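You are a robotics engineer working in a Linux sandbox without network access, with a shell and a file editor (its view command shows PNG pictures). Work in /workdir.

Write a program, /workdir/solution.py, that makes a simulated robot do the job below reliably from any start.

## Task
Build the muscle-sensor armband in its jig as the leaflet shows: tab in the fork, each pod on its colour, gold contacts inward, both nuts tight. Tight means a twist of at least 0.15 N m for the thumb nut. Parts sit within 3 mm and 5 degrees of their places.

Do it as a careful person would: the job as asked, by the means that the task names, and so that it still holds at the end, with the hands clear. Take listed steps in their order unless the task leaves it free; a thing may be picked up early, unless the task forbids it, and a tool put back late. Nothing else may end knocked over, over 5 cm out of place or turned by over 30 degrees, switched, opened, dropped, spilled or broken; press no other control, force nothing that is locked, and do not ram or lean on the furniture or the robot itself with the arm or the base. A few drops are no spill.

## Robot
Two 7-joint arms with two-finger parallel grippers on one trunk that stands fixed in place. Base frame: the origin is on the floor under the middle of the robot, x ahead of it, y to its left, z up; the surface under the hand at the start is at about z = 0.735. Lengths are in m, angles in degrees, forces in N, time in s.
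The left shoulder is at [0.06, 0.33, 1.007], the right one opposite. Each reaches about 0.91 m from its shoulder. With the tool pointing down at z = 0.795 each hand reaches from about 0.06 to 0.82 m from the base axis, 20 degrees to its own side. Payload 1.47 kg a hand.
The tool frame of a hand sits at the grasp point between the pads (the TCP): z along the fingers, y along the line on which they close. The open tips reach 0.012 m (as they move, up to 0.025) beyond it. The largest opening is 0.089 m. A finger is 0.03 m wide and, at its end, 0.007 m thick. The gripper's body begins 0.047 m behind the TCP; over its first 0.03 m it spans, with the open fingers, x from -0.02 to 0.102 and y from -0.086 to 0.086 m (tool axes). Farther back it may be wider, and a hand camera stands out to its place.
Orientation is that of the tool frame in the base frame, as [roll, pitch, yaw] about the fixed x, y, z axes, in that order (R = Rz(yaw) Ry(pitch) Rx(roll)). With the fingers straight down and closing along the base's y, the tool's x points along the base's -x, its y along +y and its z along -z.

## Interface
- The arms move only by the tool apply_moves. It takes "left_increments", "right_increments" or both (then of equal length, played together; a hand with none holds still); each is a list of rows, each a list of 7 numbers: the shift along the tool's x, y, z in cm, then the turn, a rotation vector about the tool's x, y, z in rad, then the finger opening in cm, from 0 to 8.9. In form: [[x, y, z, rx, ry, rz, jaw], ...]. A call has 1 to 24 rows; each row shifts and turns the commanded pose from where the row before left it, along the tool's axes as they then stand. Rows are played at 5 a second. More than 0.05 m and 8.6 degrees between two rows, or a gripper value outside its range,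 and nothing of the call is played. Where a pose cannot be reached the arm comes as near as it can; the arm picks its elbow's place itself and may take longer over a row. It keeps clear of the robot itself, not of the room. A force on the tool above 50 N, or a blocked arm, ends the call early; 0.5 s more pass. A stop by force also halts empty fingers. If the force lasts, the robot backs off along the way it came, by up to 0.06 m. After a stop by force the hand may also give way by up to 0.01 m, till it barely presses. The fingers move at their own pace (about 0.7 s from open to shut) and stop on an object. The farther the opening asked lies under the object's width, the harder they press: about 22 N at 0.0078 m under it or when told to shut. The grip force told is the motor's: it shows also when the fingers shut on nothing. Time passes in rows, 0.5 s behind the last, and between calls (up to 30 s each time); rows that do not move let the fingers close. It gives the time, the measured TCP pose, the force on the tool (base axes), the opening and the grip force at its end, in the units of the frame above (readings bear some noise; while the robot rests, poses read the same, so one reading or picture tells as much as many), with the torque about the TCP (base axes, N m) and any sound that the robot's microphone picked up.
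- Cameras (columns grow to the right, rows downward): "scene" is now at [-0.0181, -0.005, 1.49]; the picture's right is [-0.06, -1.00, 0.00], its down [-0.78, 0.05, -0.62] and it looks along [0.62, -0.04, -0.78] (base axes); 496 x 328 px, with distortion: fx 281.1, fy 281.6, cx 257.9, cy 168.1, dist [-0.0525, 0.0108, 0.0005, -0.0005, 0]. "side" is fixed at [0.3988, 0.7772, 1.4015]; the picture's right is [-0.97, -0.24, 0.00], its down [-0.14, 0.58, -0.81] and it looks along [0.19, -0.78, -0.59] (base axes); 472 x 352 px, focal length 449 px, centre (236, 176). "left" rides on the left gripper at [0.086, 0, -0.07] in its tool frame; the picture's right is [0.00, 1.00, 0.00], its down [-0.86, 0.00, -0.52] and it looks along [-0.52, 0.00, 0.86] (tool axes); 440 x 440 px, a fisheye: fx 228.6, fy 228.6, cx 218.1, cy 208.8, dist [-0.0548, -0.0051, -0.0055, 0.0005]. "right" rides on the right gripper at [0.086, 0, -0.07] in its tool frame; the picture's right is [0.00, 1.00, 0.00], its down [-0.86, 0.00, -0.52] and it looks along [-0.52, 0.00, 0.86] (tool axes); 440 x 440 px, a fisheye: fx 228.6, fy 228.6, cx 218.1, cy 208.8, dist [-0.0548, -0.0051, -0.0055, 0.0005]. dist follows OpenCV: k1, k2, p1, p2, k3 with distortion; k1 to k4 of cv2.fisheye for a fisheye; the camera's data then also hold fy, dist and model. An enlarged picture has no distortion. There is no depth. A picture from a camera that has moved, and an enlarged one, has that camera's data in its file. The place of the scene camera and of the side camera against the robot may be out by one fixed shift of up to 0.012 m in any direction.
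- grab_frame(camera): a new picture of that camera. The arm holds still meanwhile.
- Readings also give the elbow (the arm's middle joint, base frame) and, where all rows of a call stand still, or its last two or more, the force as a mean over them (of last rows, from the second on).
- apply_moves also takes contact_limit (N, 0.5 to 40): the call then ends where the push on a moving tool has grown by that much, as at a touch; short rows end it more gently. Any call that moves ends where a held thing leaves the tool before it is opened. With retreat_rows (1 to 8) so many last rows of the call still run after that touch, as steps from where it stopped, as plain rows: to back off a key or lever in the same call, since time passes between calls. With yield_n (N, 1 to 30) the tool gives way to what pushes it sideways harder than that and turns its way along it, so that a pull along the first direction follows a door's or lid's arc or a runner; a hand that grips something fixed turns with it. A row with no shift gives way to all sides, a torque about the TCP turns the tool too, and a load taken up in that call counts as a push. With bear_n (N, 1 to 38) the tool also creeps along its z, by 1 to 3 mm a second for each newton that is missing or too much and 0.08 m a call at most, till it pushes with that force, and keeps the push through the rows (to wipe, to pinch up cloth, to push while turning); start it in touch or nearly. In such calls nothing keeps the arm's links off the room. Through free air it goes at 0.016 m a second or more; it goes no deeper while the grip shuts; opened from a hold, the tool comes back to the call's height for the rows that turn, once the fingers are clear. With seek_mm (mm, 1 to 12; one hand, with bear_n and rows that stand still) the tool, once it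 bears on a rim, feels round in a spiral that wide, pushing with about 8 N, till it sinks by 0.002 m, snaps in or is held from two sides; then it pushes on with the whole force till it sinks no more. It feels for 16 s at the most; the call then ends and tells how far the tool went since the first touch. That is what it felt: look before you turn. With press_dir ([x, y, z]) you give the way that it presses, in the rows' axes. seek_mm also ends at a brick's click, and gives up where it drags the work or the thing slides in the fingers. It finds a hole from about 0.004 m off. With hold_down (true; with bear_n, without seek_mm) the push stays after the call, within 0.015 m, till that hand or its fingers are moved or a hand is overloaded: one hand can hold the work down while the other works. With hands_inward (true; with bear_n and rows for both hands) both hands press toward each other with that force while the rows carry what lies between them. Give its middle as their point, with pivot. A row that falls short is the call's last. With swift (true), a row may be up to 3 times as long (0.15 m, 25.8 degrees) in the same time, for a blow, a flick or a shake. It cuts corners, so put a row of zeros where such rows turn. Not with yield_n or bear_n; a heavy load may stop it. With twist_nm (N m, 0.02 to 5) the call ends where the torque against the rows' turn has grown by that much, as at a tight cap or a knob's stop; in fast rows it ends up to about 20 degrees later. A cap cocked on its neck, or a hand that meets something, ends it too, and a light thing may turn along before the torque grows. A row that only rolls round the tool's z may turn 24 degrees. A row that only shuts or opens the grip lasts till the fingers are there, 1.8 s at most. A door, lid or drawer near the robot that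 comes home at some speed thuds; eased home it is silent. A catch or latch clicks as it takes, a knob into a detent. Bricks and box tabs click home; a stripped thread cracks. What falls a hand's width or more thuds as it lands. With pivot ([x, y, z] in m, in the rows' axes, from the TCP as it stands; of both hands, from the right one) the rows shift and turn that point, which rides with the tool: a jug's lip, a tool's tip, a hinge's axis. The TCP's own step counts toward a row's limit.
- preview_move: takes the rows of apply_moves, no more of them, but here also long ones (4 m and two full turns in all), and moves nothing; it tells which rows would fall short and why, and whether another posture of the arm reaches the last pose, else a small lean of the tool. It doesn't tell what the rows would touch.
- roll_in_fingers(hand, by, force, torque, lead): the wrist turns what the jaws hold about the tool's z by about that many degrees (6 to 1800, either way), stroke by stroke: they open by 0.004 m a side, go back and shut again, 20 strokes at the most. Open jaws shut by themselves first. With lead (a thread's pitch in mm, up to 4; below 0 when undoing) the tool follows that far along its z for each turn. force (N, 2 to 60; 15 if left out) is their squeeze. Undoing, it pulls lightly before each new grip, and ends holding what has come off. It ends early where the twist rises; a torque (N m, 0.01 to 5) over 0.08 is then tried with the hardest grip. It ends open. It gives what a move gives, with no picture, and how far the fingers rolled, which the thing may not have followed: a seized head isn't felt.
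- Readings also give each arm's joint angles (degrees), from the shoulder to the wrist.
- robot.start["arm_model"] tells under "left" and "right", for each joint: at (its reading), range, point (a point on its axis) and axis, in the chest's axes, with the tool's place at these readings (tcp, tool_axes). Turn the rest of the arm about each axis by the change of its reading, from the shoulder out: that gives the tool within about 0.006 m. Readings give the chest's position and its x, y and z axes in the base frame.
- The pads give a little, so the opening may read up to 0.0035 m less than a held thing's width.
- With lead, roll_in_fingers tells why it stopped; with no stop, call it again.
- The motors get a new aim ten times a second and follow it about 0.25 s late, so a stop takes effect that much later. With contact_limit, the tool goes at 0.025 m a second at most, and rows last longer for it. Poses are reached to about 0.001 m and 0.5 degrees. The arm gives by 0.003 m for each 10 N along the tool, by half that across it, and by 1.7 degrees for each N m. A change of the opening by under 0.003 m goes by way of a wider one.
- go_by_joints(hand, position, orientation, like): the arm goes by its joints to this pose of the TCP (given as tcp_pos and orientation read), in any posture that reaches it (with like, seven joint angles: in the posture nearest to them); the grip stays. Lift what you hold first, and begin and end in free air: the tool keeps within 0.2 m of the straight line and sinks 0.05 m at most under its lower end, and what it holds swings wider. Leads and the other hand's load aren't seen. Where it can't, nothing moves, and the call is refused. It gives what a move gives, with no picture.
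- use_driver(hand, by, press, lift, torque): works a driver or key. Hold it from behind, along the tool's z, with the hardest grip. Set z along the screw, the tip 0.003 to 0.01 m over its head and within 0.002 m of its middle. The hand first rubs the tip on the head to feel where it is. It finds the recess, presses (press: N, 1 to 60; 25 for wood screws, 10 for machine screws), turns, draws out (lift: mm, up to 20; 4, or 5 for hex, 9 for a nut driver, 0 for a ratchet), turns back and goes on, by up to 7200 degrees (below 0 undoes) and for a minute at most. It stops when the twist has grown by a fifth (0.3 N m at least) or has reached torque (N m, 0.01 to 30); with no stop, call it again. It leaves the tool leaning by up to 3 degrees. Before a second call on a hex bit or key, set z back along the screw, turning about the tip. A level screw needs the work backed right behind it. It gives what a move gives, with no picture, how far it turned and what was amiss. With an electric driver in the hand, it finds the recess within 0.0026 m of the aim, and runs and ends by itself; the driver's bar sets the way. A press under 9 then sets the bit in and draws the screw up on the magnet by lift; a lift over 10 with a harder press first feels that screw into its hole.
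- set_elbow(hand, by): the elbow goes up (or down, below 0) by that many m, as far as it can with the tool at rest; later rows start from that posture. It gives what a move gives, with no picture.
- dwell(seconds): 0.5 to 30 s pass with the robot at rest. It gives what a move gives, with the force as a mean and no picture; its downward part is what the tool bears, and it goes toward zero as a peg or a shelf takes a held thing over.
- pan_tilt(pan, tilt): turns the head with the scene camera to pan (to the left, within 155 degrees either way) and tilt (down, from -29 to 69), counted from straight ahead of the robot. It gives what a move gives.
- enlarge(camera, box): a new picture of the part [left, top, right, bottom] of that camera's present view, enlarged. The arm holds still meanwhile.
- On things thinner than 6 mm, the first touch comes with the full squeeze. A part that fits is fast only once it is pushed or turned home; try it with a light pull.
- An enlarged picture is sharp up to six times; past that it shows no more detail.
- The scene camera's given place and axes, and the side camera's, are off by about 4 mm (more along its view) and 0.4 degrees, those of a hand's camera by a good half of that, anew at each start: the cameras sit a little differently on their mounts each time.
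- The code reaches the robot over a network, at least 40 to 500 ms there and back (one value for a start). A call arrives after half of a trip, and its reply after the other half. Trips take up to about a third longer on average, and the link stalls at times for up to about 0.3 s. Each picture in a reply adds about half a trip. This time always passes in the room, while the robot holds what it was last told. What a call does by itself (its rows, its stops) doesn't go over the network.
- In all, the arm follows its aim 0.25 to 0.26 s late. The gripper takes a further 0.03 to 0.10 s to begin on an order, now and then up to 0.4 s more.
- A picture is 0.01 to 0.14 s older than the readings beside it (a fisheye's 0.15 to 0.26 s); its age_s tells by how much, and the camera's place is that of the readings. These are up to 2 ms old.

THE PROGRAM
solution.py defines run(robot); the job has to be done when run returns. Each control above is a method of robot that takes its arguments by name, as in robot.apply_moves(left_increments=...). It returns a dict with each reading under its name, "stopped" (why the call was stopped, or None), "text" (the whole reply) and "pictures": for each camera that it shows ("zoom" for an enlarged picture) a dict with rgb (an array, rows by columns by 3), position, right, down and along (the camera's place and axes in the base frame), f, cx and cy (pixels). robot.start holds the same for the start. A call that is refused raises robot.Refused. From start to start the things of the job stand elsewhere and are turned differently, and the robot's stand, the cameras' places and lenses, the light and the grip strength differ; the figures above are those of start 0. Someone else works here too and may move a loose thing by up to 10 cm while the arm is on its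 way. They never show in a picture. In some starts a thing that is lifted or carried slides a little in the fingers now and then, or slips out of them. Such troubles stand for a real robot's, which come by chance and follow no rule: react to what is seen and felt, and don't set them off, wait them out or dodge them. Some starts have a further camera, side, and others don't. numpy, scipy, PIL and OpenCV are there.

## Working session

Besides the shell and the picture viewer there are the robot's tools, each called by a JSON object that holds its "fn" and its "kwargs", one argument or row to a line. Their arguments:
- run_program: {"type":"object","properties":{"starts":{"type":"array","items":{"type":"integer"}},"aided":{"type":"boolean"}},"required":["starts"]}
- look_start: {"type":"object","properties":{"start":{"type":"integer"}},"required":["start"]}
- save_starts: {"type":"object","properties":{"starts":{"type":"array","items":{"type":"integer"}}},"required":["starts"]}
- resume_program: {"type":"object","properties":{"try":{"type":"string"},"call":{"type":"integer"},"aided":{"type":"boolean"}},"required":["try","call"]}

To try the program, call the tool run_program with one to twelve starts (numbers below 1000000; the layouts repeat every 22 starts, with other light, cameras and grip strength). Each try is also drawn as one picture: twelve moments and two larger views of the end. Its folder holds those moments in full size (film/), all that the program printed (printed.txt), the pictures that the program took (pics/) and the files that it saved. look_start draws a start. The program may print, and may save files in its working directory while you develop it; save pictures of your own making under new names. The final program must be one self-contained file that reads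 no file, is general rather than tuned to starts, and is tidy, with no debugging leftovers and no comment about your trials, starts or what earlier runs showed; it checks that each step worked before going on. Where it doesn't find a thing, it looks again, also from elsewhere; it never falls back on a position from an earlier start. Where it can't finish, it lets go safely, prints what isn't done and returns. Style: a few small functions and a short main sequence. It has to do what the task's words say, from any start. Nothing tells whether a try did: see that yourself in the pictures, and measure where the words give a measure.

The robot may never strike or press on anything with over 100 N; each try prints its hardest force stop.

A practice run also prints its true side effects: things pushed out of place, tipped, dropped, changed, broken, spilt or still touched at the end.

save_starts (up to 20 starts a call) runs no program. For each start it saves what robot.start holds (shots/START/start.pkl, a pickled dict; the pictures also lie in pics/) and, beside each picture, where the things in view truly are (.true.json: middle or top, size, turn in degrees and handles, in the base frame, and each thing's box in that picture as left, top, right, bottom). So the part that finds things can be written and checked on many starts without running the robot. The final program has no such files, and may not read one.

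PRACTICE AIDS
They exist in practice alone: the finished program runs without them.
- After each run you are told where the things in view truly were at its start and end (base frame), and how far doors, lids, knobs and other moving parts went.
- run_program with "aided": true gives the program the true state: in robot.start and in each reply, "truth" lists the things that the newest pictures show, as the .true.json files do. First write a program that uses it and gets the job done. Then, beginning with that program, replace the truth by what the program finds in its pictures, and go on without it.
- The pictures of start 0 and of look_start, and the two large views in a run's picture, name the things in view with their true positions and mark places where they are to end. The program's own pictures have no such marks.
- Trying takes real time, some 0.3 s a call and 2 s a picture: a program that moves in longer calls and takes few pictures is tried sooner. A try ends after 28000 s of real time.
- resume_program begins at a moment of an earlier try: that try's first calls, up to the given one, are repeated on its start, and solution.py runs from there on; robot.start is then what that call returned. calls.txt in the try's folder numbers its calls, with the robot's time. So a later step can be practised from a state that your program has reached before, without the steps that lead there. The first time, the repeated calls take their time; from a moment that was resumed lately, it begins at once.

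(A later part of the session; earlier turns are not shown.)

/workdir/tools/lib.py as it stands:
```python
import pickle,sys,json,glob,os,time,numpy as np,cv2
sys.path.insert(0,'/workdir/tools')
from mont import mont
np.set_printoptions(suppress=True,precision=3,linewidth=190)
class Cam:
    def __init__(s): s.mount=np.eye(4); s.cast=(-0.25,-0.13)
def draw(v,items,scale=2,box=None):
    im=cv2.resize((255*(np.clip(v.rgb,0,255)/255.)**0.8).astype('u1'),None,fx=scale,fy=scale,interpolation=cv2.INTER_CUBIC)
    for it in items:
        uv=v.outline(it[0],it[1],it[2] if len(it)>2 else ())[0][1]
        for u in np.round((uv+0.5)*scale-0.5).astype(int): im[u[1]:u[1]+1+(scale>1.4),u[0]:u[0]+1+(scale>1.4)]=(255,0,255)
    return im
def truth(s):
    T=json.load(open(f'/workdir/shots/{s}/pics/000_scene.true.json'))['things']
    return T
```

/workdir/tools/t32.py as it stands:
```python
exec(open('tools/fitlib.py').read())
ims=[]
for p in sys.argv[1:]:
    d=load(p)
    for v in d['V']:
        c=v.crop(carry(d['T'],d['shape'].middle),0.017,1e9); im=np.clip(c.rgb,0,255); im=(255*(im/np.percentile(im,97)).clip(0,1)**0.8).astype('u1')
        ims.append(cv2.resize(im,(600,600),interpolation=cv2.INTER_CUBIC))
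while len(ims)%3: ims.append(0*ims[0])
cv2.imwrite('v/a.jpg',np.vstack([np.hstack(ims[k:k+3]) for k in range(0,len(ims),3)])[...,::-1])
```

```bash
cd /workdir && cat src/e_task.py; cat dev/hook.py
```

```text
# ---------------------------------------------------------------- planning

def effort(cell, arm, T, gap, cloud, floor, lean, pivot, bound):
    """What a pose of the hand costs, and that pose leaned outward as far as the arm's reach needs."""
    axis, boxes = unit(np.cross(T[:3, 3] - arm.shoulder, Z)), hand_boxes(gap)
    for degrees in range(lean + 1):
        P = turned(T, about(axis, degrees), pivot)
        if min(arm.spare(P), arm.spare(raised(P, 0.06))) > 0:
            tilt, (mm, turning) = angle(P[:3, 2], -Z), distance(arm.aim, P)
            cost = tilt / 8 + degrees + mm / 300 + turning / 150
            room = clearance(boxes, P, cloud) if cost < bound and tilt < 65 and lowest(boxes, P) > floor + 0.001 else 0
            if room > 0.0003:
                cost += 0.012 / (room + 0.0005) + 100 * (0.02 - clearance(boxes, P, cell.clutter))
                q = arm.posture(P) if cost < bound else None
                if q is not None and arm.posture(hover(cell, arm, P @ pose(-0.07 * Z), boxes)) is not None:
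                    return cost + max(0, abs(q[6]) - 2.4) * 10, P
            break
    return np.inf, None


def best_goal(cell, arm, part, grip, goals, bound=np.inf):
    """The cheapest goal for a part held in this grip: its cost, the goal and the hand's pose there."""
    best, cloud = (bound, None, None), cell.cloud(part)
    askew = part.screwed and (angle(grip.pose[:3, 2], -Z) > 4 or np.linalg.norm(grip.pose[:2, 3]) > 0.003)
    for goal in goals:
        if goal.cost < best[0] and not (askew and goal.seat):
            cost, T = effort(cell, arm, goal.pose @ grip.pose, grip.width + 0.005, cloud, cell.floor, goal.lean,
                             goal.pose[:3, 3], best[0] - goal.cost)
            if goal.cost + cost < best[0]:
                best = goal.cost + cost, goal, T
    return best


def plan(cell, part, goals):
    """The way (arm, grip and the hand's pose) that takes the part to one of the goals most easily."""
    cloud, floor, best = cell.cloud(), part.cloud[:, 2].min(), (np.inf, None)
    cheapest = min(goal.cost for goal in goals)
    grips = sorted(part.grips, key=lambda grip: grip.cost + angle((part.pose @ grip.pose)[:3, 2], -Z) / 8)
    for grip, arm in itertools.product(grips, cell.arms):
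        cost, T = effort(cell, arm, part.pose @ grip.pose, grip.width + 0.011, cloud, floor, 4, part.middle,
                         best[0] - grip.cost - cheapest)
        if T is not None:
            rest, goal, _ = best_goal(cell, arm, part, grip, goals, best[0] - cost - grip.cost)
            if goal is not None:
                best = grip.cost + cost + rest, (arm, grip, T)
    return best[1]


def seat_goals(cell, part):
    return [Goal(T, 0, part.lean, True) for T in cell.seats(part)]


def spare_place(cell, part):
    """A free patch of the table, away from its edge and within reach of both hands."""
    grid, table = table_map(cell.overview, 'table')
    free = np.uint8(cv2.blur(table, (3, 3)) > 0.5)
    u, v = np.round((cell.cloud(part)[:, :2] - grid[0, 0, :2]) / 0.004).astype(int).T
    free[v.clip(0, len(free) - 1), u.clip(0, free.shape[1] - 1)] = free[:, 0] = 0
    room = cv2.distanceTransform(free, cv2.DIST_L2, 5) * 0.004 - part.shape.radius
    room = np.minimum(room, np.linalg.norm(grid - cell.jig.middle, axis=2) - 0.1 - part.shape.radius)
    off = np.linalg.norm((grid[..., :2] - [0.5, cell.jig.middle[1] / 2]) * [1.5, 0.5], axis=2)
    return grid.reshape(-1, 3)[(6 * np.minimum(room, 0.04) - off).argmax()]


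def spare_goals(cell, part):
    """Poses on the spare place: upright if that can be, else with the top toward the robot. A nut is
    so low that tilted fingers may have to let it go just above the table."""
    poses = resting(part.shape, spare_place(cell, part), cell.floor, part.rests, range(0, 360, 45))
    return [Goal(raised(T, drop), 50 + 0.6 * angle(T[:3, 2], Z) + angle(T[:3, 2], -X) / 5 + 1500 * drop, 0, False)
            for drop in ((0, 0.0065, 0.011) if part.screwed else (0,)) for T in poses]


def gap_between(a, b):
    return cKDTree(a[:, :2]).query(b[::3, :2])[0].min()


def next_job(cell, part):
    """What to move next, where to and how: what stands by the jig or on the part, then the part
    itself, then what keeps the hands from these."""
    base = carry(cell.jig.pose, np.r_[disc(20, 0), disc(65, 0, sides=40), rect(16, 17, 0, y=-72.5)] / 1000)
    others = [p for p in cell.parts if p is not part and not p.done and p.pose is not None]
    first = [p for p in others if gap_between(base, p.cloud) < 0.025 and not (p.screwed and part.screwed)
             or gap_between(part.cloud, p.cloud) < 0.003 and p.small and p.middle[2] > part.pose[2, 3] + 0.004]
    wanted = [*sorted(first, key=lambda p: p.middle[0]), part]
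    for mover in wanted + [p for p in others if any(gap_between(w.cloud, p.cloud) < 0.05 for w in wanted)]:
        goals = seat_goals(cell, part) * (mover is part) + spare_goals(cell, mover)
        way = plan(cell, mover, goals)
        if way:
            return mover, goals, way
    cell.confirm(part)
    raise Trouble(f'no grip on the {part.name} is free')


# ---------------------------------------------------------------- handling

def hover(cell, arm, T, boxes):
    """The pose above this one in which the boxes pass over everything on the table."""
    return arm.within_reach(raised(T, max(0, cell.floor + 0.087 - lowest(boxes, T))))


def approach(cell, arm, grip, T):
    """Takes a hand to above a pose, ready to grip there."""
    cell.go(arm, hover(cell, arm, T @ pose(-0.07 * Z), hand_boxes(grip.width)))
    arm.jaw = grip.width + 0.011


def pick(cell, part, goals):
    """Grips the part. Returns the arm and its grip."""
    way = plan(cell, part, goals)
    if way is None:
        raise Trouble(f'no grip on the {part.name} is free')
    arm, grip, T = way
    approach(cell, *way)
    arm.move(arm.within_reach(T @ pose(-0.05 * Z)), step=0.01)
    arm.correct()
    if not arm.move(T, step=0.004, contact_limit=5):
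        raise Trouble(f'the hand met something on its way to the {part.name}')
    arm.set_jaw(0)
    check_hold(arm, part, grip)
    return arm, grip


def load_box(part, hand):
    points = carry(inv(hand), part.shape.cloud)
    return np.array([np.c_[points.min(0), points.max(0)]])


def check_hold(arm, part, grip):
    if not (arm.holds_something() and -0.004 < arm.read('finger_gap') - grip.width < 0.003):
        raise Trouble(f'the {part.name} is not in the fingers')


def measure(cell, arm, part, grip):
    """The grip as the hand's camera shows it, for the part may have slid in the fingers."""
    tool, shape, blockers = arm.pose, part.shape, cell.blockers(part)
    part.pose, play = tool @ inv(grip.pose), slack([4, 1.5, 4], [0.5, 3, 0.5], tool[:3, :3])
    views = [arm.look(part.surroundings(0.008))]
    guesses = [pose(slid * tool[:3, 2]) @ turned(part.pose, about(tool[:3, 1], a), carry(tool, 0.018 * Z))
               for a in range(-30, 31, 5) for slid in (0, 0.006)]
    match = locate(views, shape, guesses, 0.008, play, blockers, also=[part.pose])
    check_hold(arm, part, grip)
    if match.grade < POOR:
        raise Trouble(f'the {part.name} has moved too far in the fingers')
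    held = inv(tool) @ way_round(views, shape, match, shape.flips[:1], play, blockers, 6).pose
    centred = pose(-(held @ grip.pose)[1, 3] * Y) @ held
    part.pose = tool @ centred
    return grip._replace(pose=inv(centred))


def bring(cell, arm, part, grip, goals):
    """Carries the part to above the best goal that it can reach. Returns that goal, the hand's
    pose in it and the grip."""
    lifted = raised(arm.aim, 0.015)
    arm.move(lifted, hover(cell, arm, lifted, load_box(part, grip.pose)), step=0.015)
    for trip in range(5):
        arm.load = part, inv(grip.pose)
        check_hold(arm, part, grip)
        _, goal, T = best_goal(cell, arm, part, grip, goals)
        if goal is None:
            raise Trouble(f'the {part.name} cannot be set down as it is held')
        above = hover(cell, arm, T, load_box(part, grip.pose))
        if trip and max(distance(arm.aim, above)) < 15:
            arm.move(above)
            return goal, T, grip
        arm.travel(above, cell.cloud(part), load_box(part, grip.pose))
        grip = measure(cell, arm, part, grip)
    raise Trouble(f'the {part.name} does not get to its place')


def lower(arm, T, entry):
    """Goes down from so high above a pose to that pose, or to a touch. Tells how far it sank."""
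    start = raised(T, entry)
    if arm.move(raised(arm.aim, max(0, (start - arm.aim)[2, 3])), start, step=0.004, contact_limit=4):
        arm.correct()
        arm.move(start, raised(T, -0.002), step=0.001, contact_limit=4)
    return (start - arm.pose)[2, 3]


def push_home(arm, part, T):
    """Presses a part that has caught on its seat farther down; a nut is only put to its thread."""
    left = (arm.pose - T)[2, 3]
    if left > 0.0012:
        arm.move(raised(arm.aim, -left - 0.003), step=0.001, contact_limit=4 if part.screwed else 12)


def insert(arm, part, grip, T):
    """Feels for the seat, tap by tap where it is then most likely to be. Tells whether the part went in."""
    def catches(spot):
        return 1 / (1 + (np.linalg.norm(spots - spot, axis=1) / 0.0015) ** 6)
    spots = np.mgrid[-4:4.1:0.25, -4:4.1:0.25, :1].reshape(3, -1).T / 1000
    chance = np.exp(-(np.linalg.norm(spots, axis=1) / 0.0018) ** 2)
    for _ in range(7):
        sunk = lower(arm, pose(max(spots, key=lambda spot: chance @ catches(spot))) @ T, part.entry)
        check_hold(arm, part, grip)
        if sunk < 0.001:
            break
        if sunk > 0.0057:
            push_home(arm, part, T)
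            if part.screwed or (arm.pose - T)[2, 3] < part.entry - 0.0075:
                return True
        chance *= 1 - 0.9 * catches((arm.pose - T)[:3, 3] * [1, 1, 0])
    return False


def set_down(cell, arm, part, grip, goals):
    """Takes the held part to the best goal that it can reach, and returns that goal."""
    for _ in range(3):
        goal, T, grip = bring(cell, arm, part, grip, goals)
        if insert(arm, part, grip, T) if goal.seat else lower(arm, T, 0.008) > 0.002:
            arm.load = None
            return goal
    raise Trouble(f'the {part.name} does not go down into its place')


def tighten(arm):
    """Turns the nut between the fingers till it resists. Tells whether it did."""
    for _ in range(8):
        reason = arm.link('roll_in_fingers', hand=arm.name, by=1800, force=15, torque=0.25, lead=0.8)['stopped']
        if reason:
            break
    arm.jaw, arm.aim = arm.read('finger_gap'), arm.pose
    return 'twist' in (reason or '')


def let_go(cell, arm):
    """Opens the fingers a little and takes the hand up."""
    if arm.read('grasp_force') > 5:
        arm.set_jaw(arm.read('finger_gap') + 0.005)
    back = arm.within_reach(arm.aim @ pose(-0.04 * Z))
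    arm.move(back, hover(cell, arm, back @ pose(-0.03 * Z), hand_boxes(arm.jaw)), step=0.015)


def transfer(cell, part, goals, way):
    """Takes a part to the best of the goals, or works it home if it has caught on its seat already,
    and looks at how it then stands."""
    approach(cell, *way)
    if not cell.inspect(way[0], part):
        raise Trouble(f'the {part.name} is no longer there')
    caught = [goal for goal in goals if goal.seat and part.sits_at(goal.pose, 0.007)]
    part.done = not part.screwed and any(part.sits_at(goal.pose) for goal in caught)
    if part.done:
        return
    if caught and (part.screwed or part.pushes < 2):
        arm, grip = pick(cell, part, caught)
        goal, part.pushes = caught[0], part.pushes + 1
        push_home(arm, part, goal.pose @ grip.pose)
    else:
        arm, grip = pick(cell, part, goals)
        goal, part.pushes = set_down(cell, arm, part, grip, goals), 0
    fast = goal.seat and (not part.screwed or tighten(arm))
    let_go(cell, arm)
    part.pose = goal.pose
    part.done = cell.inspect(arm, part) and fast and any(map(part.sits_at, cell.seats(part)))


def put_away(cell, arm):
    """After trouble: puts what a hand still holds down on a free patch of the table."""
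    (part, held), arm.load = arm.load, None
    if arm.holds_something():
        boxes = np.array([*hand_boxes(arm.read('finger_gap')), *load_box(part, inv(held))])
        T = pose(spare_place(cell, part) - arm.aim[:3, :3] @ held[:3, 3], arm.aim[:3, :3])
        with suppress(Trouble):
            arm.move(hover(cell, arm, arm.aim, boxes), step=0.015)
            arm.travel(hover(cell, arm, T, boxes), cell.cloud(part), boxes[-1:])
        arm.move(raised(arm.aim, cell.floor - lowest(boxes[:-1], arm.aim)), step=0.002, contact_limit=3)
    part.pose = arm.pose @ held
    part.lose()


def clear_hands(cell):
    """Empties both hands and takes them out of the way, as far as that can be done."""
    for arm in cell.arms:
        if arm.load:
            with suppress(Trouble):
                put_away(cell, arm)
        if max(distance(arm.pose, arm.home)) > 15:
            with suppress(Trouble):
                let_go(cell, arm)
                cell.park(arm)


def assemble(cell, part):
    for _ in range(12):
        try:
            cell.find_parts(part)
            if part.pose is not None:
                transfer(cell, *next_job(cell, part))
        except Trouble as trouble:
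            print(f'Trying again: {trouble}.')
            clear_hands(cell)
        if part.done:
            return
        if part.misses > 2:
            raise Trouble(f'the {part.name} is not to be found')
    raise Trouble(f'the {part.name} does not go into its place')


def run(robot):
    cell = Cell(robot)
    try:
        cell.set_up()
        for part in cell.parts:
            assemble(cell, part)
        print('The armband is built.')
    except Trouble as trouble:
        print(f'Gave up: {trouble}. Not done:', ', '.join(p.name for p in cell.parts if not p.done))
    clear_hands(cell)


# ================================================================ DEV HOOK (not in the final file)
import time as _time, pickle as _pickle, sys as _sys, traceback as _tb
np.set_printoptions(suppress=True, precision=1, linewidth=220)
_log = open('log.txt', 'w'); _S = dict(n=0, link=None, t0=_time.time(), truth=[])
def LOG(*a):
    t = _S['link'].now['time_s'] if _S['link'] else 0
    print('%6.1f' % t, *a, file=_log, flush=True)
def fmt(T):
    if T is None: return 'None'
    return '(%.1f %.1f %.1f|yaw %.1f tilt %.1f)' % (*(T[:3, 3] * 1000), np.degrees(np.arctan2(T[1, 0], T[0, 0])), min(angle(T[:3, 2], Z), angle(T[:3, 2], -Z)))
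def diff(A, B):
    return 'd%s r%s' % ((A - B)[:3, 3] * 1000, np.degrees(rotvec(A[:3, :3] @ B[:3, :3].T)))
def wrap(owner, name):
    def deco(new):
        old = getattr(owner, name) if owner else globals()[name]
        def f(*a, **k): return new(old, *a, **k)
        setattr(owner, name, f) if owner else globals().__setitem__(name, f)
    return deco
def overlay(view, items, tag): return save(picture(view, items, 1), tag)
def picture(view, items, scale):
    im = cv2.resize((255 * (np.clip(view.rgb, 0, 255) / 255.) ** 0.8).astype('u1'), None, fx=scale, fy=scale, interpolation=cv2.INTER_CUBIC)
    for it in items:
        (_, uv, _, _), _, _ = view.outline(*it)
        for u in np.round((uv + 0.5) * scale - 0.5).astype(int): im[u[1]:u[1] + 2, u[0]:u[0] + 2] = (255, 0, 255)
    return im
def save(im, tag):
    _S['n'] += 1
    cv2.imwrite('o%03d_%s.jpg' % (_S['n'], tag.replace(' ', '')), im[..., ::-1], [1, 88])
    return 'o%03d' % _S['n']
@wrap(Link, '__call__')
def _(old, self, control, **k):
    _S['link'] = self; _S['calls'] = _S.get('calls', 0) + 1
    if _time.time() - _S['t0'] > REAL_LIMIT: raise RuntimeError('dev time limit')
    r = old(self, control, **k)
    if r.get('truth'): _S['truth'] = r['truth']
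    if control in ('roll_in_fingers',) or r['stopped']:
        LOG('   call', _S['calls'], control, {a: b for a, b in k.items() if 'incr' not in a}, 'stopped:', r['stopped'], '|', ' / '.join(l for l in r['text'].split('\n') if not l.startswith(('left_', 'right_', 'chest', 'head', 'time'))))
    return r
@wrap(Arm, 'move')
def _(old, self, *path, **k):
    r = old(self, *path, **k)
    LOG('     move', _S['calls'], self.name, len(path), k, fmt(self.pose), diff(self.pose, path[-1]), 'F', self.read('force'), 'gap %.1f' % (self.read('finger_gap') * 1000), self.read('grasp_force'), 'ey %.2f q3 %.0f q7 %.0f' % (self.read('elbow')[1], self.read('joint angles')[2], self.read('joint angles')[6]), '' if r else 'STOP')
    return r
@wrap(Arm, 'jump')
def _(old, self, T):
    r = old(self, T); LOG('     jump', _S['calls'], self.name, fmt(T), diff(self.pose, T), 'elbow', self.read('elbow'), r); return r
@wrap(None, 'locate')
def _(old, views, shape, guesses, radius, play, blockers=(), tries=4, also=()):
    r = old(views, shape, guesses, radius, play, blockers, tries, also)
    _S['last'] = views, shape, r, blockers, guesses
    _S.setdefault('all', []).append((r, guesses, list(also))); del _S['all'][:-8]
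    return r
@wrap(None, 'way_round')
def _(old, views, shape, match, flips, play, blockers, *a):
    r = old(views, shape, match, flips, play, blockers, *a)
    if distance(r.pose, match.pose)[1] > 90: _S['all'].append((r, None, None)); LOG('   flipped', shape.colour, '%.2f %.0f -> %.2f %.0f' % (match.grade, match.merit, r.grade, r.merit))
    _S['last'] = views, shape, r, blockers, None
    return r
def keep(tag, T=None):
    views, shape, (T1, merit, grade), blockers, guesses = _S['last']
    T = T1 if T is None else T
    ims = [picture(v, [(shape, T, blockers)], 1) for v in views]
    h = max(i.shape[0] for i in ims)
    name = save(np.hstack([np.pad(i, ((0, h - i.shape[0]), (0, 0), (0, 0))) for i in ims]), tag)
    if KEEP: _pickle.dump(dict(views=[dict(told=v.told, f=v.f, centre=v.centre, hands=v.hands, table=v.table, rgb=np.clip(v.rgb, 0, 255).astype('u1')) for v in views], mount=views[0].camera.mount, cast=views[0].camera.cast, T=T, blockers=blockers, guesses=_S['all'][0][1], also=_S['all'][0][2], tag=tag, colour=shape.colour), open(name + '.pkl', 'wb'))
    return '%s %s %s' % (name, ' '.join('g%.2f m%.0f' % (r[2], r[1]) for r, *_ in _S['all']), fmt(T))
def true_near(part, T):
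    kind = 'sensor pod' if 'pod' in part.name and 'ring' not in part.name else 'thumb nut' if 'nut' in part.name else part.name
    m = carry(T, part.shape.middle); c = [t for t in _S['truth'] if t.get('name') == kind and 'centre' in t]
    if not c: return ''
    t = min(c, key=lambda t: np.linalg.norm(np.array(t['centre']) - m))
    return 'truth-mid %s tilt %s yaw %s' % ((np.array(t['centre']) - m) * 1000, t.get('tilt'), t.get('yaw'))
@wrap(Cell, 'inspect')
def _(old, self, arm, part):
    before = part.pose; _S['all'] = []; t = _time.time()
    r = old(self, arm, part)
    LOG('  inspect', part.name, r, keep('inspect_' + part.name), diff(_S['last'][2][0], before), true_near(part, _S['last'][2][0]), 'real %.0f' % (_time.time() - t))
    return r
@wrap(None, 'measure')
def _(old, cell, arm, part, grip):
    _S['last'] = None; _S['all'] = []
    try:
        r = old(cell, arm, part, grip)
    finally:
        if _S['last']: LOG('  measure', part.name, keep('held_' + part.name), 'in tool', diff(inv(arm.pose) @ _S['last'][2][0], inv(grip.pose)), true_near(part, _S['last'][2][0]))
    return r
def dump(cell):
    things = [cell.jig, cell.leaflet, *cell.parts]
    start = {k: v for k, v in cell.link.robot.start.items() if k != 'truth'} if 'start' not in _S else _S['start']
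    start = dict(start, pictures={k: dict(p, rgb=np.zeros(p['rgb'].shape[:2], bool)) for k, p in start['pictures'].items()})
    _pickle.dump(dict(calls=_S['calls'], start=start, now={k: v for k, v in cell.link.now.items() if k != 'pictures'}, things=[(t.pose, t.grade, t.done, t.last_at, t.not_at, t.pushes) for t in things], casts=[c.cast for c in (cell.head, *(a.camera for a in cell.arms))],
        arms=[(a.aim, a.jaw, a.camera.mount) for a in cell.arms], rest=(cell.head.mount, cell.head_pose, cell.floor, cell.wall, cell.clutter)), open('state_%04d.pkl' % _S['calls'], 'wb'))
def restore(robot, path):
    d = _pickle.load(open(path, 'rb')); _S['calls'] = d['calls']; _S['start'] = d['start']
    class R: start = d['start']
    cell = Cell(R); cell.link.robot = robot; cell.link.now.update(d['now']); _S['link'] = cell.link
    for t, v in zip([cell.jig, cell.leaflet, *cell.parts], d['things']): t.pose, t.grade, t.done, t.last_at, t.not_at, t.pushes = (*v, 0)[:6]
    for c, v in zip((cell.head, *(a.camera for a in cell.arms)), d.get('casts', ())): c.cast = v
    for a, v in zip(cell.arms, d['arms']): a.aim, a.jaw, a.camera.mount = v
    cell.head.mount, cell.head_pose, cell.floor, cell.wall, cell.clutter = d['rest']
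    return cell
@wrap(Cell, 'survey')
def _(old, self):
    dump(self); LOG('state', _S['calls'])
    before = {p.name: p.pose for p in self.parts}; t = _time.time()
    old(self)
    LOG('survey', overlay(self.overview, [(t.shape, t.pose) for t in self.known()], 'survey'), 'real %.0f' % (_time.time() - t), 'total %.0f cpu %.0f rss %.0f' % (_time.time() - _S['t0'], _time.process_time(), __import__('resource').getrusage(0).ru_maxrss / 1000))
    for p in self.parts:
        if p.pose is not before[p.name] or p.pose is None: LOG('  found', p.name, '%.2f' % p.grade, fmt(p.pose))
@wrap(Cell, 'calibrate')
def _(old, self, arm, *a):
    views = []; look = arm.look
    arm.look = lambda *b: views.append(look(*b)) or views[-1]
    try: old(self, arm, *a)
    finally:
        del arm.look
        m = arm.camera.mount
        LOG('calibrate', arm.name, fmt(self.jig.pose), 'mount', m[:3, 3] * 1000, np.degrees(rotvec(m[:3, :3])).round(2).tolist(), [(overlay(v, [(self.jig.shape, self.jig.pose)], 'cal'), '%.2f' % judge(v, self.jig.shape, self.jig.pose)[1]) for v in views], 'leaflet', fmt(self.leaflet.pose))
        if KEEP: _pickle.dump([dict(told=v.told, f=v.f, centre=v.centre, rgb=v.rgb.astype('u1'), mount=m, J=self.jig.pose) for v in views], open('cal_%s.pkl' % arm.name, 'wb'))
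@wrap(None, 'plan')
def _(old, cell, part, goals):
    t = _time.time(); r = old(cell, part, goals)
    LOG('  plan', part.name, r and (r[0].name, fmt(r[1].pose), r[1].width, fmt(r[2])), 'real %.1f' % (_time.time() - t))
    return r
@wrap(None, 'lower')
def _(old, *a):
    r = old(*a); LOG('  lower: sunk %.1f left %.1f' % (r * 1000, (a[2] - r) * 1000), diff(a[0].pose, a[1])); return r
@wrap(None, 'transfer')
def _(old, cell, part, goals, way):
    LOG('TRANSFER', part.name, 'seat' if goals[0].seat else 'aside', fmt(part.pose))
    try: old(cell, part, goals, way)
    except Trouble as e:
        LOG('TROUBLE', e); raise
    LOG('RESULT', part.name, 'done' if part.done else 'not seated', fmt(part.pose))
@wrap(None, 'run')
def _(old, robot):
    try: old(robot)
    except Exception: LOG(_tb.format_exc()); raise
    LOG('END real %.0f' % (_time.time() - _S['t0']))
@wrap(Cell, 'seek')
def _(old, self, part):
    LOG('SEEK', part.name, part.grade, fmt(part.pose), part.last_at)
    try: return old(self, part)
    finally: LOG('  sought', '%.2f' % part.grade, fmt(part.pose))
@wrap(None, 'push_home')
def _(old, arm, part, T):
    old(arm, part, T); LOG('  pushed: left %.1f' % ((arm.pose - T)[2, 3] * 1000))
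@wrap(None, 'clear_hands')
def _(old, cell):
    import sys; e = sys.exc_info()[1]
    LOG('CLEAR', e); old(cell)
KEEP = True; REAL_LIMIT = 9000
```

```bash
cd /workdir && cat tools/lg.sh; ls runs | tail -20; W=230 tools/lg.sh 017_start4 470 600
```

```text
#!/bin/bash
# lg.sh run_folder [from_time to_time]: log without plain moves
awk -v a=${2:-0} -v b=${3:-99999} '($1+0>=a && $1+0<=b)' runs/$1/log.txt | grep -v "^ *[0-9.]*      move .*[0-9] $" | grep -v "      jump\| state \|call .* apply_moves {'contact_limit'" | cut -c1-${W:-210}
011_start3
011_start4
012_start1
012_start4
013_start1
013_start2
013_start3
013_start4
014_start4
015_start4
016_start1
016_start3
017_start0
017_start2
017_start3
017_start4
017_start5
017_start6
017_start7
017_start8
 473.0   inspect green pod True o030 g0.79 m88 (687.2 143.1 744.2|yaw -36.1 tilt 0.2) d[-0.4  0.5  0.5] r[-0.3  0.2 -0.1] truth-mid [-1.3 -0.1 -0.2] tilt 0 yaw 144.0 real 24
 473.0 RESULT green pod done (687.2 143.1 744.2|yaw -36.1 tilt 0.2)
 481.4 survey o031 real 27 total 1236 cpu 281 rss 428
 481.4   plan yellow pod ('left', '(4.0 -0.8 50.0|yaw -0.0 tilt 0.0)', 0.0168, '(493.0 52.7 784.6|yaw 45.0 tilt 0.2)') real 8.3
 481.4 TRANSFER yellow pod seat (489.8 50.4 734.6|yaw 45.0 tilt 0.2)
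 502.3   inspect yellow pod True o032 g0.86 m100 (489.7 49.9 735.2|yaw 44.8 tilt 0.2) d[-0.1 -0.5  0.6] r[-0.1  0.2 -0.1] truth-mid [-0.7  0.1 -0.2] tilt 0 yaw -135.0 real 23
 502.3   plan yellow pod ('left', '(4.0 -0.8 50.0|yaw -0.0 tilt 0.0)', 0.0168, '(493.1 52.3 785.2|yaw 44.8 tilt 0.2)') real 7.6
 522.0    call 238 go_by_joints {'hand': 'left', 'position': [0.7072866157055965, 0.11190916952329313, 0.8720479989944961], 'orientation': [-179.92381854055108, 0.14306307334956125, -72.01004248472992], 'like': [18.70144618966019,
 522.0 TROUBLE the left arm was stopped on its way
 522.0 CLEAR the left arm was stopped on its way
 527.6 survey o033 real 27 total 1332 cpu 303 rss 428
 527.6   found yellow pod 0.78 (518.4 41.4 742.5|yaw 113.7 tilt 90.0)
 527.6 SEEK yellow pod 0.777353935532824 (518.4 41.4 742.5|yaw 113.7 tilt 90.0) [array([0.7, 0.1, 0.9])]
 548.0   inspect yellow pod True o034 g0.92 m211 (517.7 41.9 744.0|yaw 114.1 tilt 89.2) d[-0.6  0.5  1.4] r[-0.  -0.9  0.4] truth-mid [-1.1  0.2 -0.6] tilt 90 yaw -66.0 real 25
 548.0   sought 1.00 (517.7 41.9 744.0|yaw 114.1 tilt 89.2)
 548.0   plan yellow pod ('left', '(-0.0 -23.4 48.7|yaw -90.0 tilt 45.0)', 0.026, '(472.9 22.0 766.7|yaw 24.5 tilt 45.8)') real 4.8
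 548.0 TRANSFER yellow pod seat (517.7 41.9 744.0|yaw 114.1 tilt 89.2)
 569.8   inspect yellow pod True o035 g0.89 m204 (518.1 40.7 742.8|yaw 114.0 tilt 89.8) d[ 0.4 -1.1 -1.1] r[ 0.   0.7 -0.1] truth-mid [-1.4  1.2  0.2] tilt 90 yaw -66.0 real 21
 569.8   plan yellow pod ('left', '(-0.0 -23.4 48.7|yaw -90.0 tilt 45.0)', 0.026, '(473.5 20.9 766.1|yaw 24.1 tilt 45.2)') real 4.2
 593.8   measure yellow pod o036 g0.73 m117 (486.9 114.3 823.4|yaw -44.9 tilt 1.1) in tool d[-0.3 -1.1  0.8] r[ 0.6 -0.7 -0.6] truth-mid [-1.4 -0.3 -0.4] tilt 1 yaw 135.0
```

```bash
cd /workdir && W=230 tools/lg.sh 017_start6 520 620; cat t31.py t32.py tools/fitlib.py 2>/dev/null || ls tools
```

```text
 521.8 survey o034 real 22 total 1153 cpu 238 rss 427
 521.8   plan yellow pod ('left', '(7.5 -0.8 48.5|yaw -0.0 tilt 15.0)', 0.0168, '(765.4 79.9 783.6|yaw 99.9 tilt 15.5)') real 5.2
 521.8 TRANSFER yellow pod seat (766.3 72.3 735.1|yaw 100.2 tilt 0.0)
 541.6   inspect yellow pod True o035 g0.81 m94 (766.0 71.8 735.3|yaw 100.2 tilt 0.2) d[-0.3 -0.5  0.1] r[-0.2  0.   0. ] truth-mid [ 1.   1.1 -0.3] tilt 0 yaw -80.0 real 25
 541.6   plan yellow pod ('left', '(7.5 -0.8 48.5|yaw -0.0 tilt 15.0)', 0.0168, '(765.1 79.6 783.7|yaw 99.9 tilt 15.7)') real 6.6
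 560.3      move 265 left 1 {'step': 0.02} (759.0 83.4 875.7|yaw 91.0 tilt 15.3) d[ 58.4 -27.1 -19. ] r[ -5.3   2.1 162.9] F [-0.9, 0.4, 0.3] gap 16.9 25.7 ey 0.25 q3 4 q7 105 STOP
 560.3 TROUBLE the left arm was stopped on its way
 560.3 CLEAR the left arm was stopped on its way
 575.2      move 269 left 1 {'step': 0.002, 'contact_limit': 3} (491.8 212.4 784.1|yaw 91.2 tilt 15.3) d[ 2.1 -1.3 20.5] r[-0.   0.2  0.1] F [-0.3, -1.0, -0.2] gap 16.9 25.0 ey 0.31 q3 3 q7 77 STOP
 581.3 survey o036 real 21 total 1255 cpu 257 rss 427
 581.3   found yellow pod 0.81 (492.1 203.0 735.2|yaw 91.2 tilt 0.0)
 581.3   plan yellow pod ('left', '(4.0 -0.8 50.0|yaw -0.0 tilt 0.0)', 0.0168, '(492.9 207.1 785.2|yaw 91.2 tilt 0.0)') real 10.1
 581.3 TRANSFER yellow pod seat (492.1 203.0 735.2|yaw 91.2 tilt 0.0)
 605.3   inspect yellow pod True o037 g0.84 m91 (491.8 203.3 735.0|yaw 91.3 tilt 0.0) d[-0.3  0.2 -0.1] r[-0.   0.   0.2] truth-mid [ 1.2  0.7 -0. ] tilt 0 yaw -89.0 real 22
 605.3   plan yellow pod ('left', '(4.0 -0.8 50.0|yaw -0.0 tilt 0.0)', 0.0168, '(492.5 207.3 785.0|yaw 91.3 tilt 0.0)') real 7.9
exec(open('tools/lib.py').read())
for f in sorted(glob.glob('src/*.py')): exec(open(f).read())
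np.set_printoptions(precision=2)
SH={}
def shape_for(tag):
    name=tag.split('_',1)[1]
    if name not in SH: SH[name]={'pod ring':pod_ring_shape,'top ring':top_ring_shape}.get(name,nut_shape if 'nut' in name else lambda:pod_shape(name.split()[0]))()
    return SH[name]
def load(p):
    d=pickle.load(open(p,'rb')); c=Cam(); c.mount=d['mount']; c.cast=d.get('cast',c.cast); d['V']=[View(c,v['told'],v['f'],v['centre'],v['rgb'].astype('f4'),v['hands']) for v in d['views']]; d['shape']=shape_for(d['tag']); return d
EYE=pose([0.086,0,-0.07],np.array([[0,1,0],[-0.8562,0,-0.5166],[-0.5166,0,0.8562]]).T)
def tool_of(v): return v.told@inv(EYE)
def dd(A,B): return np.r_[(A-B)[:3,3]*1000,np.degrees(rotvec(A[:3,:3]@B[:3,:3].T))]
fitlib.py
geom.py
geom2.py
geom3.py
geom4.py
l.py
lg.sh
lib.py
mock.py
mont.py
prep.py
r2.py
raw.py
rect.py
showlog.py
t1.py
t10.py
t11.py
t12.py
t13.py
t14.py
t15.py
t16.py
t17.py
t18.py
t19.py
t2.py
t20.py
t21.py
t22.py
t23.py
t24.py
t25.py
t26.py
t27.py
t28.py
t29.py
t3.py
t30.py
t31.py
t32.py
t4.py
t5.py
t6.py
t7.py
t8.py
t9.py
```

```bash
cd /workdir && awk '($1+0>=502 && $1+0<=528)' runs/017_start4/log.txt | cut -c1-700; echo; awk '($1+0>=541 && $1+0<=582)' runs/017_start6/log.txt | cut -c1-500; grep -n "" runs/017_start6/calls.txt | sed -n 258,272p | cut -c1-400
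```

```text
 502.3   inspect yellow pod True o032 g0.86 m100 (489.7 49.9 735.2|yaw 44.8 tilt 0.2) d[-0.1 -0.5  0.6] r[-0.1  0.2 -0.1] truth-mid [-0.7  0.1 -0.2] tilt 0 yaw -135.0 real 23
 502.3   plan yellow pod ('left', '(4.0 -0.8 50.0|yaw -0.0 tilt 0.0)', 0.0168, '(493.1 52.3 785.2|yaw 44.8 tilt 0.2)') real 7.6
 511.5      jump 233 left (493.2 52.5 855.2|yaw 44.8 tilt 0.2) d[-0.5  0.4 -0.4] r[-0.2  0.1 -0. ] elbow [0.1729, 0.2623, 1.2755] True
 512.8      move 234 left 1 {'step': 0.01} (493.3 52.0 834.7|yaw 44.8 tilt 0.5) d[ 0.1 -0.5 -0.5] r[-0.2  0.2 -0. ] F [-0.4, -0.7, 0.4] gap 27.6 0.0 ey 0.26 q3 2 q7 78 
 516.1      move 235 left 1 {'step': 0.004, 'contact_limit': 5} (492.0 52.7 785.6|yaw 44.8 tilt 0.5) d[-1.1  0.4  0.4] r[-0.2  0.2 -0. ] F [-0.3, -0.1, 0.4] gap 27.6 0.1 ey 0.24 q3 2 q7 78 
 517.1      move 236 left 1 {} (492.0 52.8 785.6|yaw 44.8 tilt 0.5) d[-1.1  0.5  0.4] r[-0.2  0.3 -0. ] F [-0.5, -0.3, 0.1] gap 16.7 28.7 ey 0.24 q3 2 q7 78 
 519.2      move 237 left 2 {'step': 0.015} (492.8 53.2 872.4|yaw 44.8 tilt 0.5) d[-0.3  0.9  0.3] r[-0.2  0.3 -0. ] F [0.0, -0.9, -0.1] gap 16.7 27.8 ey 0.27 q3 2 q7 77 
 522.0    call 238 go_by_joints {'hand': 'left', 'position': [0.7072866157055965, 0.11190916952329313, 0.8720479989944961], 'orientation': [-179.92381854055108, 0.14306307334956125, -72.01004248472992], 'like': [18.70144618966019, 49.944759462481365, 0.0, 58.76546639563433, -0.16650914833929156, 71.31447239000425, -53.27320681616829]} stopped: stopped (left hand): the held thing left the tool; the commanded pose is now the measured one | stopped (left hand): the held thing left the tool; the commanded pose is now the measured one
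 522.0      jump 238 left (707.3 111.9 872.0|yaw -72.0 tilt 0.2) d[-43.6 -27.1   5.7] r[ 0.1  0.2 29.9] elbow [0.2759, 0.2427, 1.1937] False
 522.0 TROUBLE the left arm was stopped on its way
 522.0 CLEAR the left arm was stopped on its way
 523.0      move 239 left 1 {} (662.7 82.9 878.6|yaw -42.2 tilt 0.2) d[-1.  -1.9  0.9] r[-0.1 -0.  -0.1] F [-0.5, -0.5, -0.7] gap 3.9 0.2 ey 0.24 q3 1 q7 -20 
 524.9      move 240 left 2 {'step': 0.015} (661.6 82.1 947.6|yaw -42.2 tilt 0.2) d[-2.4 -2.5 -0.1] r[-0.1 -0.  -0.1] F [-0.1, 0.6, 0.1] gap 3.9 0.1 ey 0.25 q3 1 q7 -20 
 527.6      jump 241 left (270.0 450.0 1020.0|yaw 0.0 tilt 0.0) d[-0.3  0.1  0.1] r[ 0.2 -0.1  0. ] elbow [-0.0995, 0.2384, 1.2412] True
 527.6 state 241
 527.6 survey o033 real 27 total 1332 cpu 303 rss 428
 527.6   found yellow pod 0.78 (518.4 41.4 742.5|yaw 113.7 tilt 90.0)
 527.6 SEEK yellow pod 0.777353935532824 (518.4 41.4 742.5|yaw 113.7 tilt 90.0) [array([0.7, 0.1, 0.9])]

 541.6   inspect yellow pod True o035 g0.81 m94 (766.0 71.8 735.3|yaw 100.2 tilt 0.2) d[-0.3 -0.5  0.1] r[-0.2  0.   0. ] truth-mid [ 1.   1.1 -0.3] tilt 0 yaw -80.0 real 25
 541.6   plan yellow pod ('left', '(7.5 -0.8 48.5|yaw -0.0 tilt 15.0)', 0.0168, '(765.1 79.6 783.7|yaw 99.9 tilt 15.7)') real 6.6
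 550.7      jump 259 left (760.9 98.0 851.1|yaw 99.9 tilt 15.7) d[ 0.3  0.2 -0.3] r[ 0.3  0.2 -0.2] elbow [0.334, 0.2595, 1.1057] True
 551.8      move 260 left 1 {'step': 0.01} (762.0 91.7 832.0|yaw 99.8 tilt 15.4) d[-0.1 -1.   0.2] r[ 0.2  0.2 -0.2] F [-0.9, -0.4, 1.3] gap 28.1 0.1 ey 0.26 q3 -0 q7 109 
 555.1      move 261 left 1 {'step': 0.004, 'contact_limit': 5} (764.8 80.8 784.8|yaw 99.8 tilt 15.4) d[-0.3  1.2  1.1] r[ 0.2  0.2 -0.2] F [0.2, 0.4, 0.7] gap 28.1 0.1 ey 0.25 q3 0 q7 109 
 556.5      move 262 left 1 {} (764.7 81.0 784.6|yaw 99.8 tilt 15.9) d[-0.4  1.4  0.9] r[-0.3  0.1 -0.2] F [0.1, 0.2, -0.1] gap 16.9 24.6 ey 0.25 q3 0 q7 109 
 558.6      move 263 left 2 {'step': 0.015} (763.6 81.5 875.2|yaw 99.8 tilt 15.8) d[0.3 1.3 0.6] r[-0.2  0.1 -0.2] F [0.2, 0.2, -0.9] gap 16.9 25.3 ey 0.26 q3 -0 q7 112 
 560.3      move 265 left 1 {'step': 0.02} (759.0 83.4 875.7|yaw 91.0 tilt 15.3) d[ 58.4 -27.1 -19. ] r[ -5.3   2.1 162.9] F [-0.9, 0.4, 0.3] gap 16.9 25.7 ey 0.25 q3 4 q7 105 STOP
 560.3      jump 265 left (700.6 110.5 894.7|yaw -71.1 tilt 13.4) d[ 58.4 -27.1 -19. ] r[ -5.3   2.1 162.9] elbow [0.3417, 0.2547, 1.0555] False
 560.3 TROUBLE the left arm was stopped on its way
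 560.3 CLEAR the left arm was stopped on its way
 561.2      move 266 left 1 {'step': 0.015} (755.6 84.4 874.7|yaw 91.0 tilt 15.3) d[ 0.3 -0.3 -1. ] r[0. 0. 0.] F [-0.6, 0.7, 0.2] gap 16.9 24.9 ey 0.26 q3 5 q7 104 
 564.1      jump 267 left (489.7 213.7 874.6|yaw 91.0 tilt 15.3) d[0.3 0.3 0.1] r[-0.   0.1  0.2] elbow [0.1124, 0.3197, 1.298] True
 575.2    call 269 apply_moves {'contact_limit': 3} stopped: stopped in row 24 (left hand): the force on the tool changed by as much as was asked; the commanded pose now lies on the row's line, as far along as the tool got | left joints allow a turn about the tool's z of: [320.0, -100.0] / stopped in row 24 (left hand): the force on the tool changed by as much as was asked; the commanded pose now lies on the row's line, as far along as the tool got
 575.2      move 269 left 1 {'step': 0.002, 'contact_limit': 3} (491.8 212.4 784.1|yaw 91.2 tilt 15.3) d[ 2.1 -1.3 20.5] r[-0.   0.2  0.1] F [-0.3, -1.0, -0.2] gap 16.9 25.0 ey 0.31 q3 3 q7 77 STOP
 576.3      move 270 left 1 {} (491.8 212.4 784.1|yaw 91.2 tilt 15.3) d[ 2.1 -1.3  0. ] r[-0.   0.2  0.1] F [0.1, 0.0, -0.3] gap 21.6 0.0 ey 0.31 q3 3 q7 77 
 578.2      move 271 left 2 {'step': 0.015} (489.8 232.0 852.0|yaw 91.2 tilt 15.3) d[ 1.7 -0.2  0.4] r[-0.   0.1  0.2] F [0.4, -0.6, 0.0] gap 21.6 0.1 ey 0.32 q3 1 q7 81 
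 581.3      jump 272 left (270.0 450.0 1020.0|yaw 0.0 tilt 0.0) d[-0.5  0.  -0.5] r[-0.1 -0.1  0.2] elbow [-0.1013, 0.2397, 1.2408] True
 581.3 state 272
 581.3 survey o036 real 21 total 1255 cpu 257 rss 427
 581.3   found yellow pod 0.81 (492.1 203.0 735.2|yaw 91.2 tilt 0.0)
 581.3   plan yellow pod ('left', '(4.0 -0.8 50.0|yaw -0.0 tilt 0.0)', 0.0168, '(492.9 207.1 785.2|yaw 91.2 tilt 0.0)') real 10.1
 581.3 TRANSFER yellow pod seat (492.1 203.0 735.2|yaw 91.2 tilt 0.0)
258:258 541.8 s enlarge
259:259 550.7 s go_by_joints
260:260 551.8 s apply_moves
261:261 555.1 s apply_moves
262:262 556.5 s apply_moves
263:263 558.6 s apply_moves
264:264 560.3 s apply_moves
265:265 561.2 s apply_moves
266:266 564.1 s go_by_joints
267:267 569.6 s apply_moves
268:268 575.2 s apply_moves
269:269 576.3 s apply_moves
270:270 578.2 s apply_moves
271:271 581.3 s go_by_joints
272:272 581.5 s enlarge
```

```bash
cd /workdir && W=330 tools/lg.sh 017_start4 940 1080; echo;  W=330 tools/lg.sh 017_start5 300 420; cat tools/t31.py tools/t32.py
```

```text
 940.6      move 448 right 2 {'step': 0.001, 'contact_limit': 4} (629.1 56.9 803.7|yaw -36.1 tilt 2.1) d[ 1.   1.3 10.8] r[0.1 0.1 0.1] F [0.2, 0.6, 0.6] gap 17.0 27.6 ey -0.18 q3 1 q7 69 STOP
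 940.6   lower: sunk 4.2 left 8.8 d[1.  1.3 8.8] r[0.1 0.1 0.1]
 945.3      move 450 right 2 {'step': 0.001, 'contact_limit': 4} (627.7 56.0 800.3|yaw -36.1 tilt 2.2) d[-0.1  0.9  7.4] r[0.2 0.2 0.1] F [0.3, 0.7, 0.4] gap 17.0 27.7 ey -0.18 q3 1 q7 69 STOP
 945.3   lower: sunk 7.6 left 5.4 d[-0.1  0.9  5.4] r[0.2 0.2 0.1]
 947.8   pushed: left 0.1
 957.2   inspect black pod True o057 g0.74 m73 (625.0 58.0 743.4|yaw 144.0 tilt 0.2) d[-0.3  1.2 -0. ] r[-0.3 -0.1 -0. ] truth-mid [ 0.1 -0.1  0.6] tilt 0 yaw -36.0 real 22
 957.2 RESULT black pod done (625.0 58.0 743.4|yaw 144.0 tilt 0.2)
 965.5 survey o058 real 15 total 1995 cpu 424 rss 428
 965.5   plan white pod ('right', '(0.0 17.8 54.2|yaw 90.0 tilt 30.0)', 0.026, '(457.0 -74.0 762.7|yaw 45.5 tilt 59.5)') real 2.5
 965.5 TRANSFER white pod seat (494.9 -35.4 744.5|yaw -44.5 tilt 89.5)
 983.2   inspect white pod True o059 g0.88 m147 (494.6 -35.9 744.7|yaw -44.6 tilt 90.0) d[-0.3 -0.5  0.2] r[ 0.2 -0.4 -0. ] truth-mid [-0.7  0.1 -1.7] tilt 90 yaw 135.0 real 13
 983.2   plan white pod ('right', '(0.0 21.8 48.7|yaw 90.0 tilt 45.0)', 0.026, '(460.4 -70.6 766.5|yaw 45.6 tilt 45.0)') real 1.4
 996.4 TROUBLE the white pod is not in the fingers
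 996.4 CLEAR the white pod is not in the fingers
1004.6 survey o060 real 19 total 2057 cpu 440 rss 428
1004.6   found white pod 0.85 (437.1 -13.1 744.0|yaw -45.7 tilt 90.0)
1004.6   plan white pod ('right', '(0.0 21.8 48.7|yaw 90.0 tilt 45.0)', 0.026, '(402.2 -47.1 765.8|yaw 44.3 tilt 45.0)') real 3.8
1004.6 TRANSFER white pod seat (437.1 -13.1 744.0|yaw -45.7 tilt 90.0)
1025.5   inspect white pod True o061 g0.89 m161 (436.3 -13.0 744.2|yaw -45.8 tilt 89.8) d[-0.8  0.1  0.2] r[-0.2  0.  -0.1] truth-mid [-1.  -0.2 -1.3] tilt 90 yaw 134.0 real 14
1025.5   plan white pod ('right', '(0.0 21.8 48.7|yaw 90.0 tilt 45.0)', 0.026, '(401.4 -46.9 766.2|yaw 44.4 tilt 44.8)') real 1.5
1053.5   measure white pod o062 g0.85 m143 (491.5 49.4 823.4|yaw 44.9 tilt 2.5) in tool d[-1.3  0.4  1.7] r[ 0.4 -2.5 -0.2] truth-mid [ 0.2 -1.3 -0.4] tilt 1 yaw -135.0
1063.9   lower: sunk 8.0 left -0.0 d[-0.7  1.8 -0. ] r[ 0.1 -0.2 -0. ]
1073.0   inspect white pod True o063 g0.83 m145 (489.6 52.6 735.1|yaw 44.7 tilt 0.2) d[-0.4  2.6  0. ] r[-0.2  0.1 -0.3] truth-mid [ 0.4 -0.6 -0.1] tilt 0 yaw -135.0 real 14
1073.0 RESULT white pod not seated (489.6 52.6 735.1|yaw 44.7 tilt 0.2)

 306.7   inspect blue pod True o021 g0.74 m116 (484.5 10.9 735.3|yaw -45.3 tilt 0.0) d[-1.5  0.9  0.3] r[ 0.  -0.  -0.3] truth-mid [-0.5 -1.9 -0.3] tilt 0 yaw 135.0 real 19
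 306.7 RESULT blue pod not seated (484.5 10.9 735.3|yaw -45.3 tilt 0.0)
 314.2 survey o022 real 24 total 850 cpu 180 rss 430
 314.2   plan black pod ('left', '(-0.0 -21.8 36.0|yaw -90.0 tilt 90.0)', 0.026, '(714.5 51.9 772.1|yaw -167.0 tilt 0.8)') real 1.3
 314.2 TRANSFER black pod aside (679.3 43.5 750.6|yaw -77.0 tilt 89.5)
 335.4   inspect black pod True o023 g0.76 m149 (679.1 43.6 750.8|yaw -77.0 tilt 89.5) d[-0.2  0.1  0.2] r[ 0.1 -0.   0. ] truth-mid [ 0.6 -0.6  0.5] tilt 90 yaw 103.0 real 21
 335.4   plan black pod ('left', '(-0.0 -21.8 36.0|yaw -90.0 tilt 90.0)', 0.026, '(714.3 51.9 772.3|yaw -167.0 tilt 0.7)') real 2.6
 348.6 TROUBLE the black pod is not in the fingers
 348.6 CLEAR the black pod is not in the fingers
 356.3 survey o024 real 103 total 1002 cpu 233 rss 430
 356.3   found black pod 0.65 (699.2 49.8 750.5|yaw 107.4 tilt 90.0)
 356.3 SEEK black pod 0.6535937474487533 (699.2 49.8 750.5|yaw 107.4 tilt 90.0) [array([0.7, 0. , 0.8])]
 398.4   inspect black pod True o025 g0.71 m129 (647.3 33.3 750.6|yaw -72.3 tilt 89.8) d[-51.9 -16.5   0.1] r[  -0.2   -0.3 -179.8] truth-mid [-0.  -0.4  0.5] tilt 90 yaw 108.0 real 20
 398.4   sought 1.00 (647.3 33.3 750.6|yaw -72.3 tilt 89.8)
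 398.4   plan black pod ('left', '(-0.0 -25.8 43.0|yaw -90.0 tilt 90.0)', 0.026, '(688.3 46.4 776.2|yaw -162.3 tilt 0.3)') real 1.3
 398.4 TRANSFER black pod aside (647.3 33.3 750.6|yaw -72.3 tilt 89.8)
 412.8   inspect black pod True o026 g0.73 m135 (647.1 33.4 750.8|yaw -72.3 tilt 89.5) d[-0.2  0.2  0.2] r[-0.6  0.1  0. ] truth-mid [ 0.2 -0.7  0.5] tilt 90 yaw 108.0 real 20
 412.8   plan black pod ('left', '(-0.0 -25.8 43.0|yaw -90.0 tilt 90.0)', 0.026, '(688.1 46.9 776.2|yaw -162.3 tilt 0.8)') real 4.7
# grades of inspections, and nut taps relative to the tap that caught
import re,glob,sys,numpy as np
np.set_printoptions(precision=1,suppress=True,linewidth=200)
G={}
for f in sorted(glob.glob(sys.argv[1]+'/log.txt')):
    taps=[];nut=False;last=None
    for l in open(f):
        m=re.search(r'(inspect|measure) (.*?) (True |False )?o(\d+) (g.*?) \(.*?(truth-mid \[(.*?)\])',l)
        if m:
            g=float(m[5].split()[-2][1:]); e=np.linalg.norm([float(x) for x in m[7].split()])
            gs=[float(x[1:]) for x in m[5].split()[::2]]
            G.setdefault((m[1],m[2].replace('first ','').replace('second ','')),[]).append((g,e,m[3],f[5:15]+':'+m[4]))
        if 'TRANSFER' in l: nut='nut' in l and 'seat' in l; taps=[]
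        m=re.search(r"'step': 0.001, 'contact_limit': 4\} \((\S+) (\S+) (\S+)\|",l)
        if m: last=[float(m[1]),float(m[2])]
        if nut and 'lower:' in l: taps.append([*last,float(l.split()[5])])
        if nut and 'pushed' in l:
            t=np.array(taps); print(f[5:15],'first off',t[0,:2]-t[-1,:2],' '.join('%.1f:%.1f'%(np.linalg.norm(a[:2]-t[-1,:2]),a[2]-t[-1,2]) for a in t[:-1]))
for k in sorted(G):
    v=sorted(G[k]); print(k,len(v),'median %.2f'%v[len(v)//2][0],' '.join('%.2f/%.0f%s(%s)'%(g,e,'F' if t=='False ' else '',n[9:]) for g,e,t,n in v[:6]))
exec(open('tools/fitlib.py').read())
ims=[]
for p in sys.argv[1:]:
    d=load(p)
    for v in d['V']:
        c=v.crop(carry(d['T'],d['shape'].middle),0.017,1e9); im=np.clip(c.rgb,0,255); im=(255*(im/np.percentile(im,97)).clip(0,1)**0.8).astype('u1')
        ims.append(cv2.resize(im,(600,600),interpolation=cv2.INTER_CUBIC))
while len(ims)%3: ims.append(0*ims[0])
cv2.imwrite('v/a.jpg',np.vstack([np.hstack(ims[k:k+3]) for k in range(0,len(ims),3)])[...,::-1])
```

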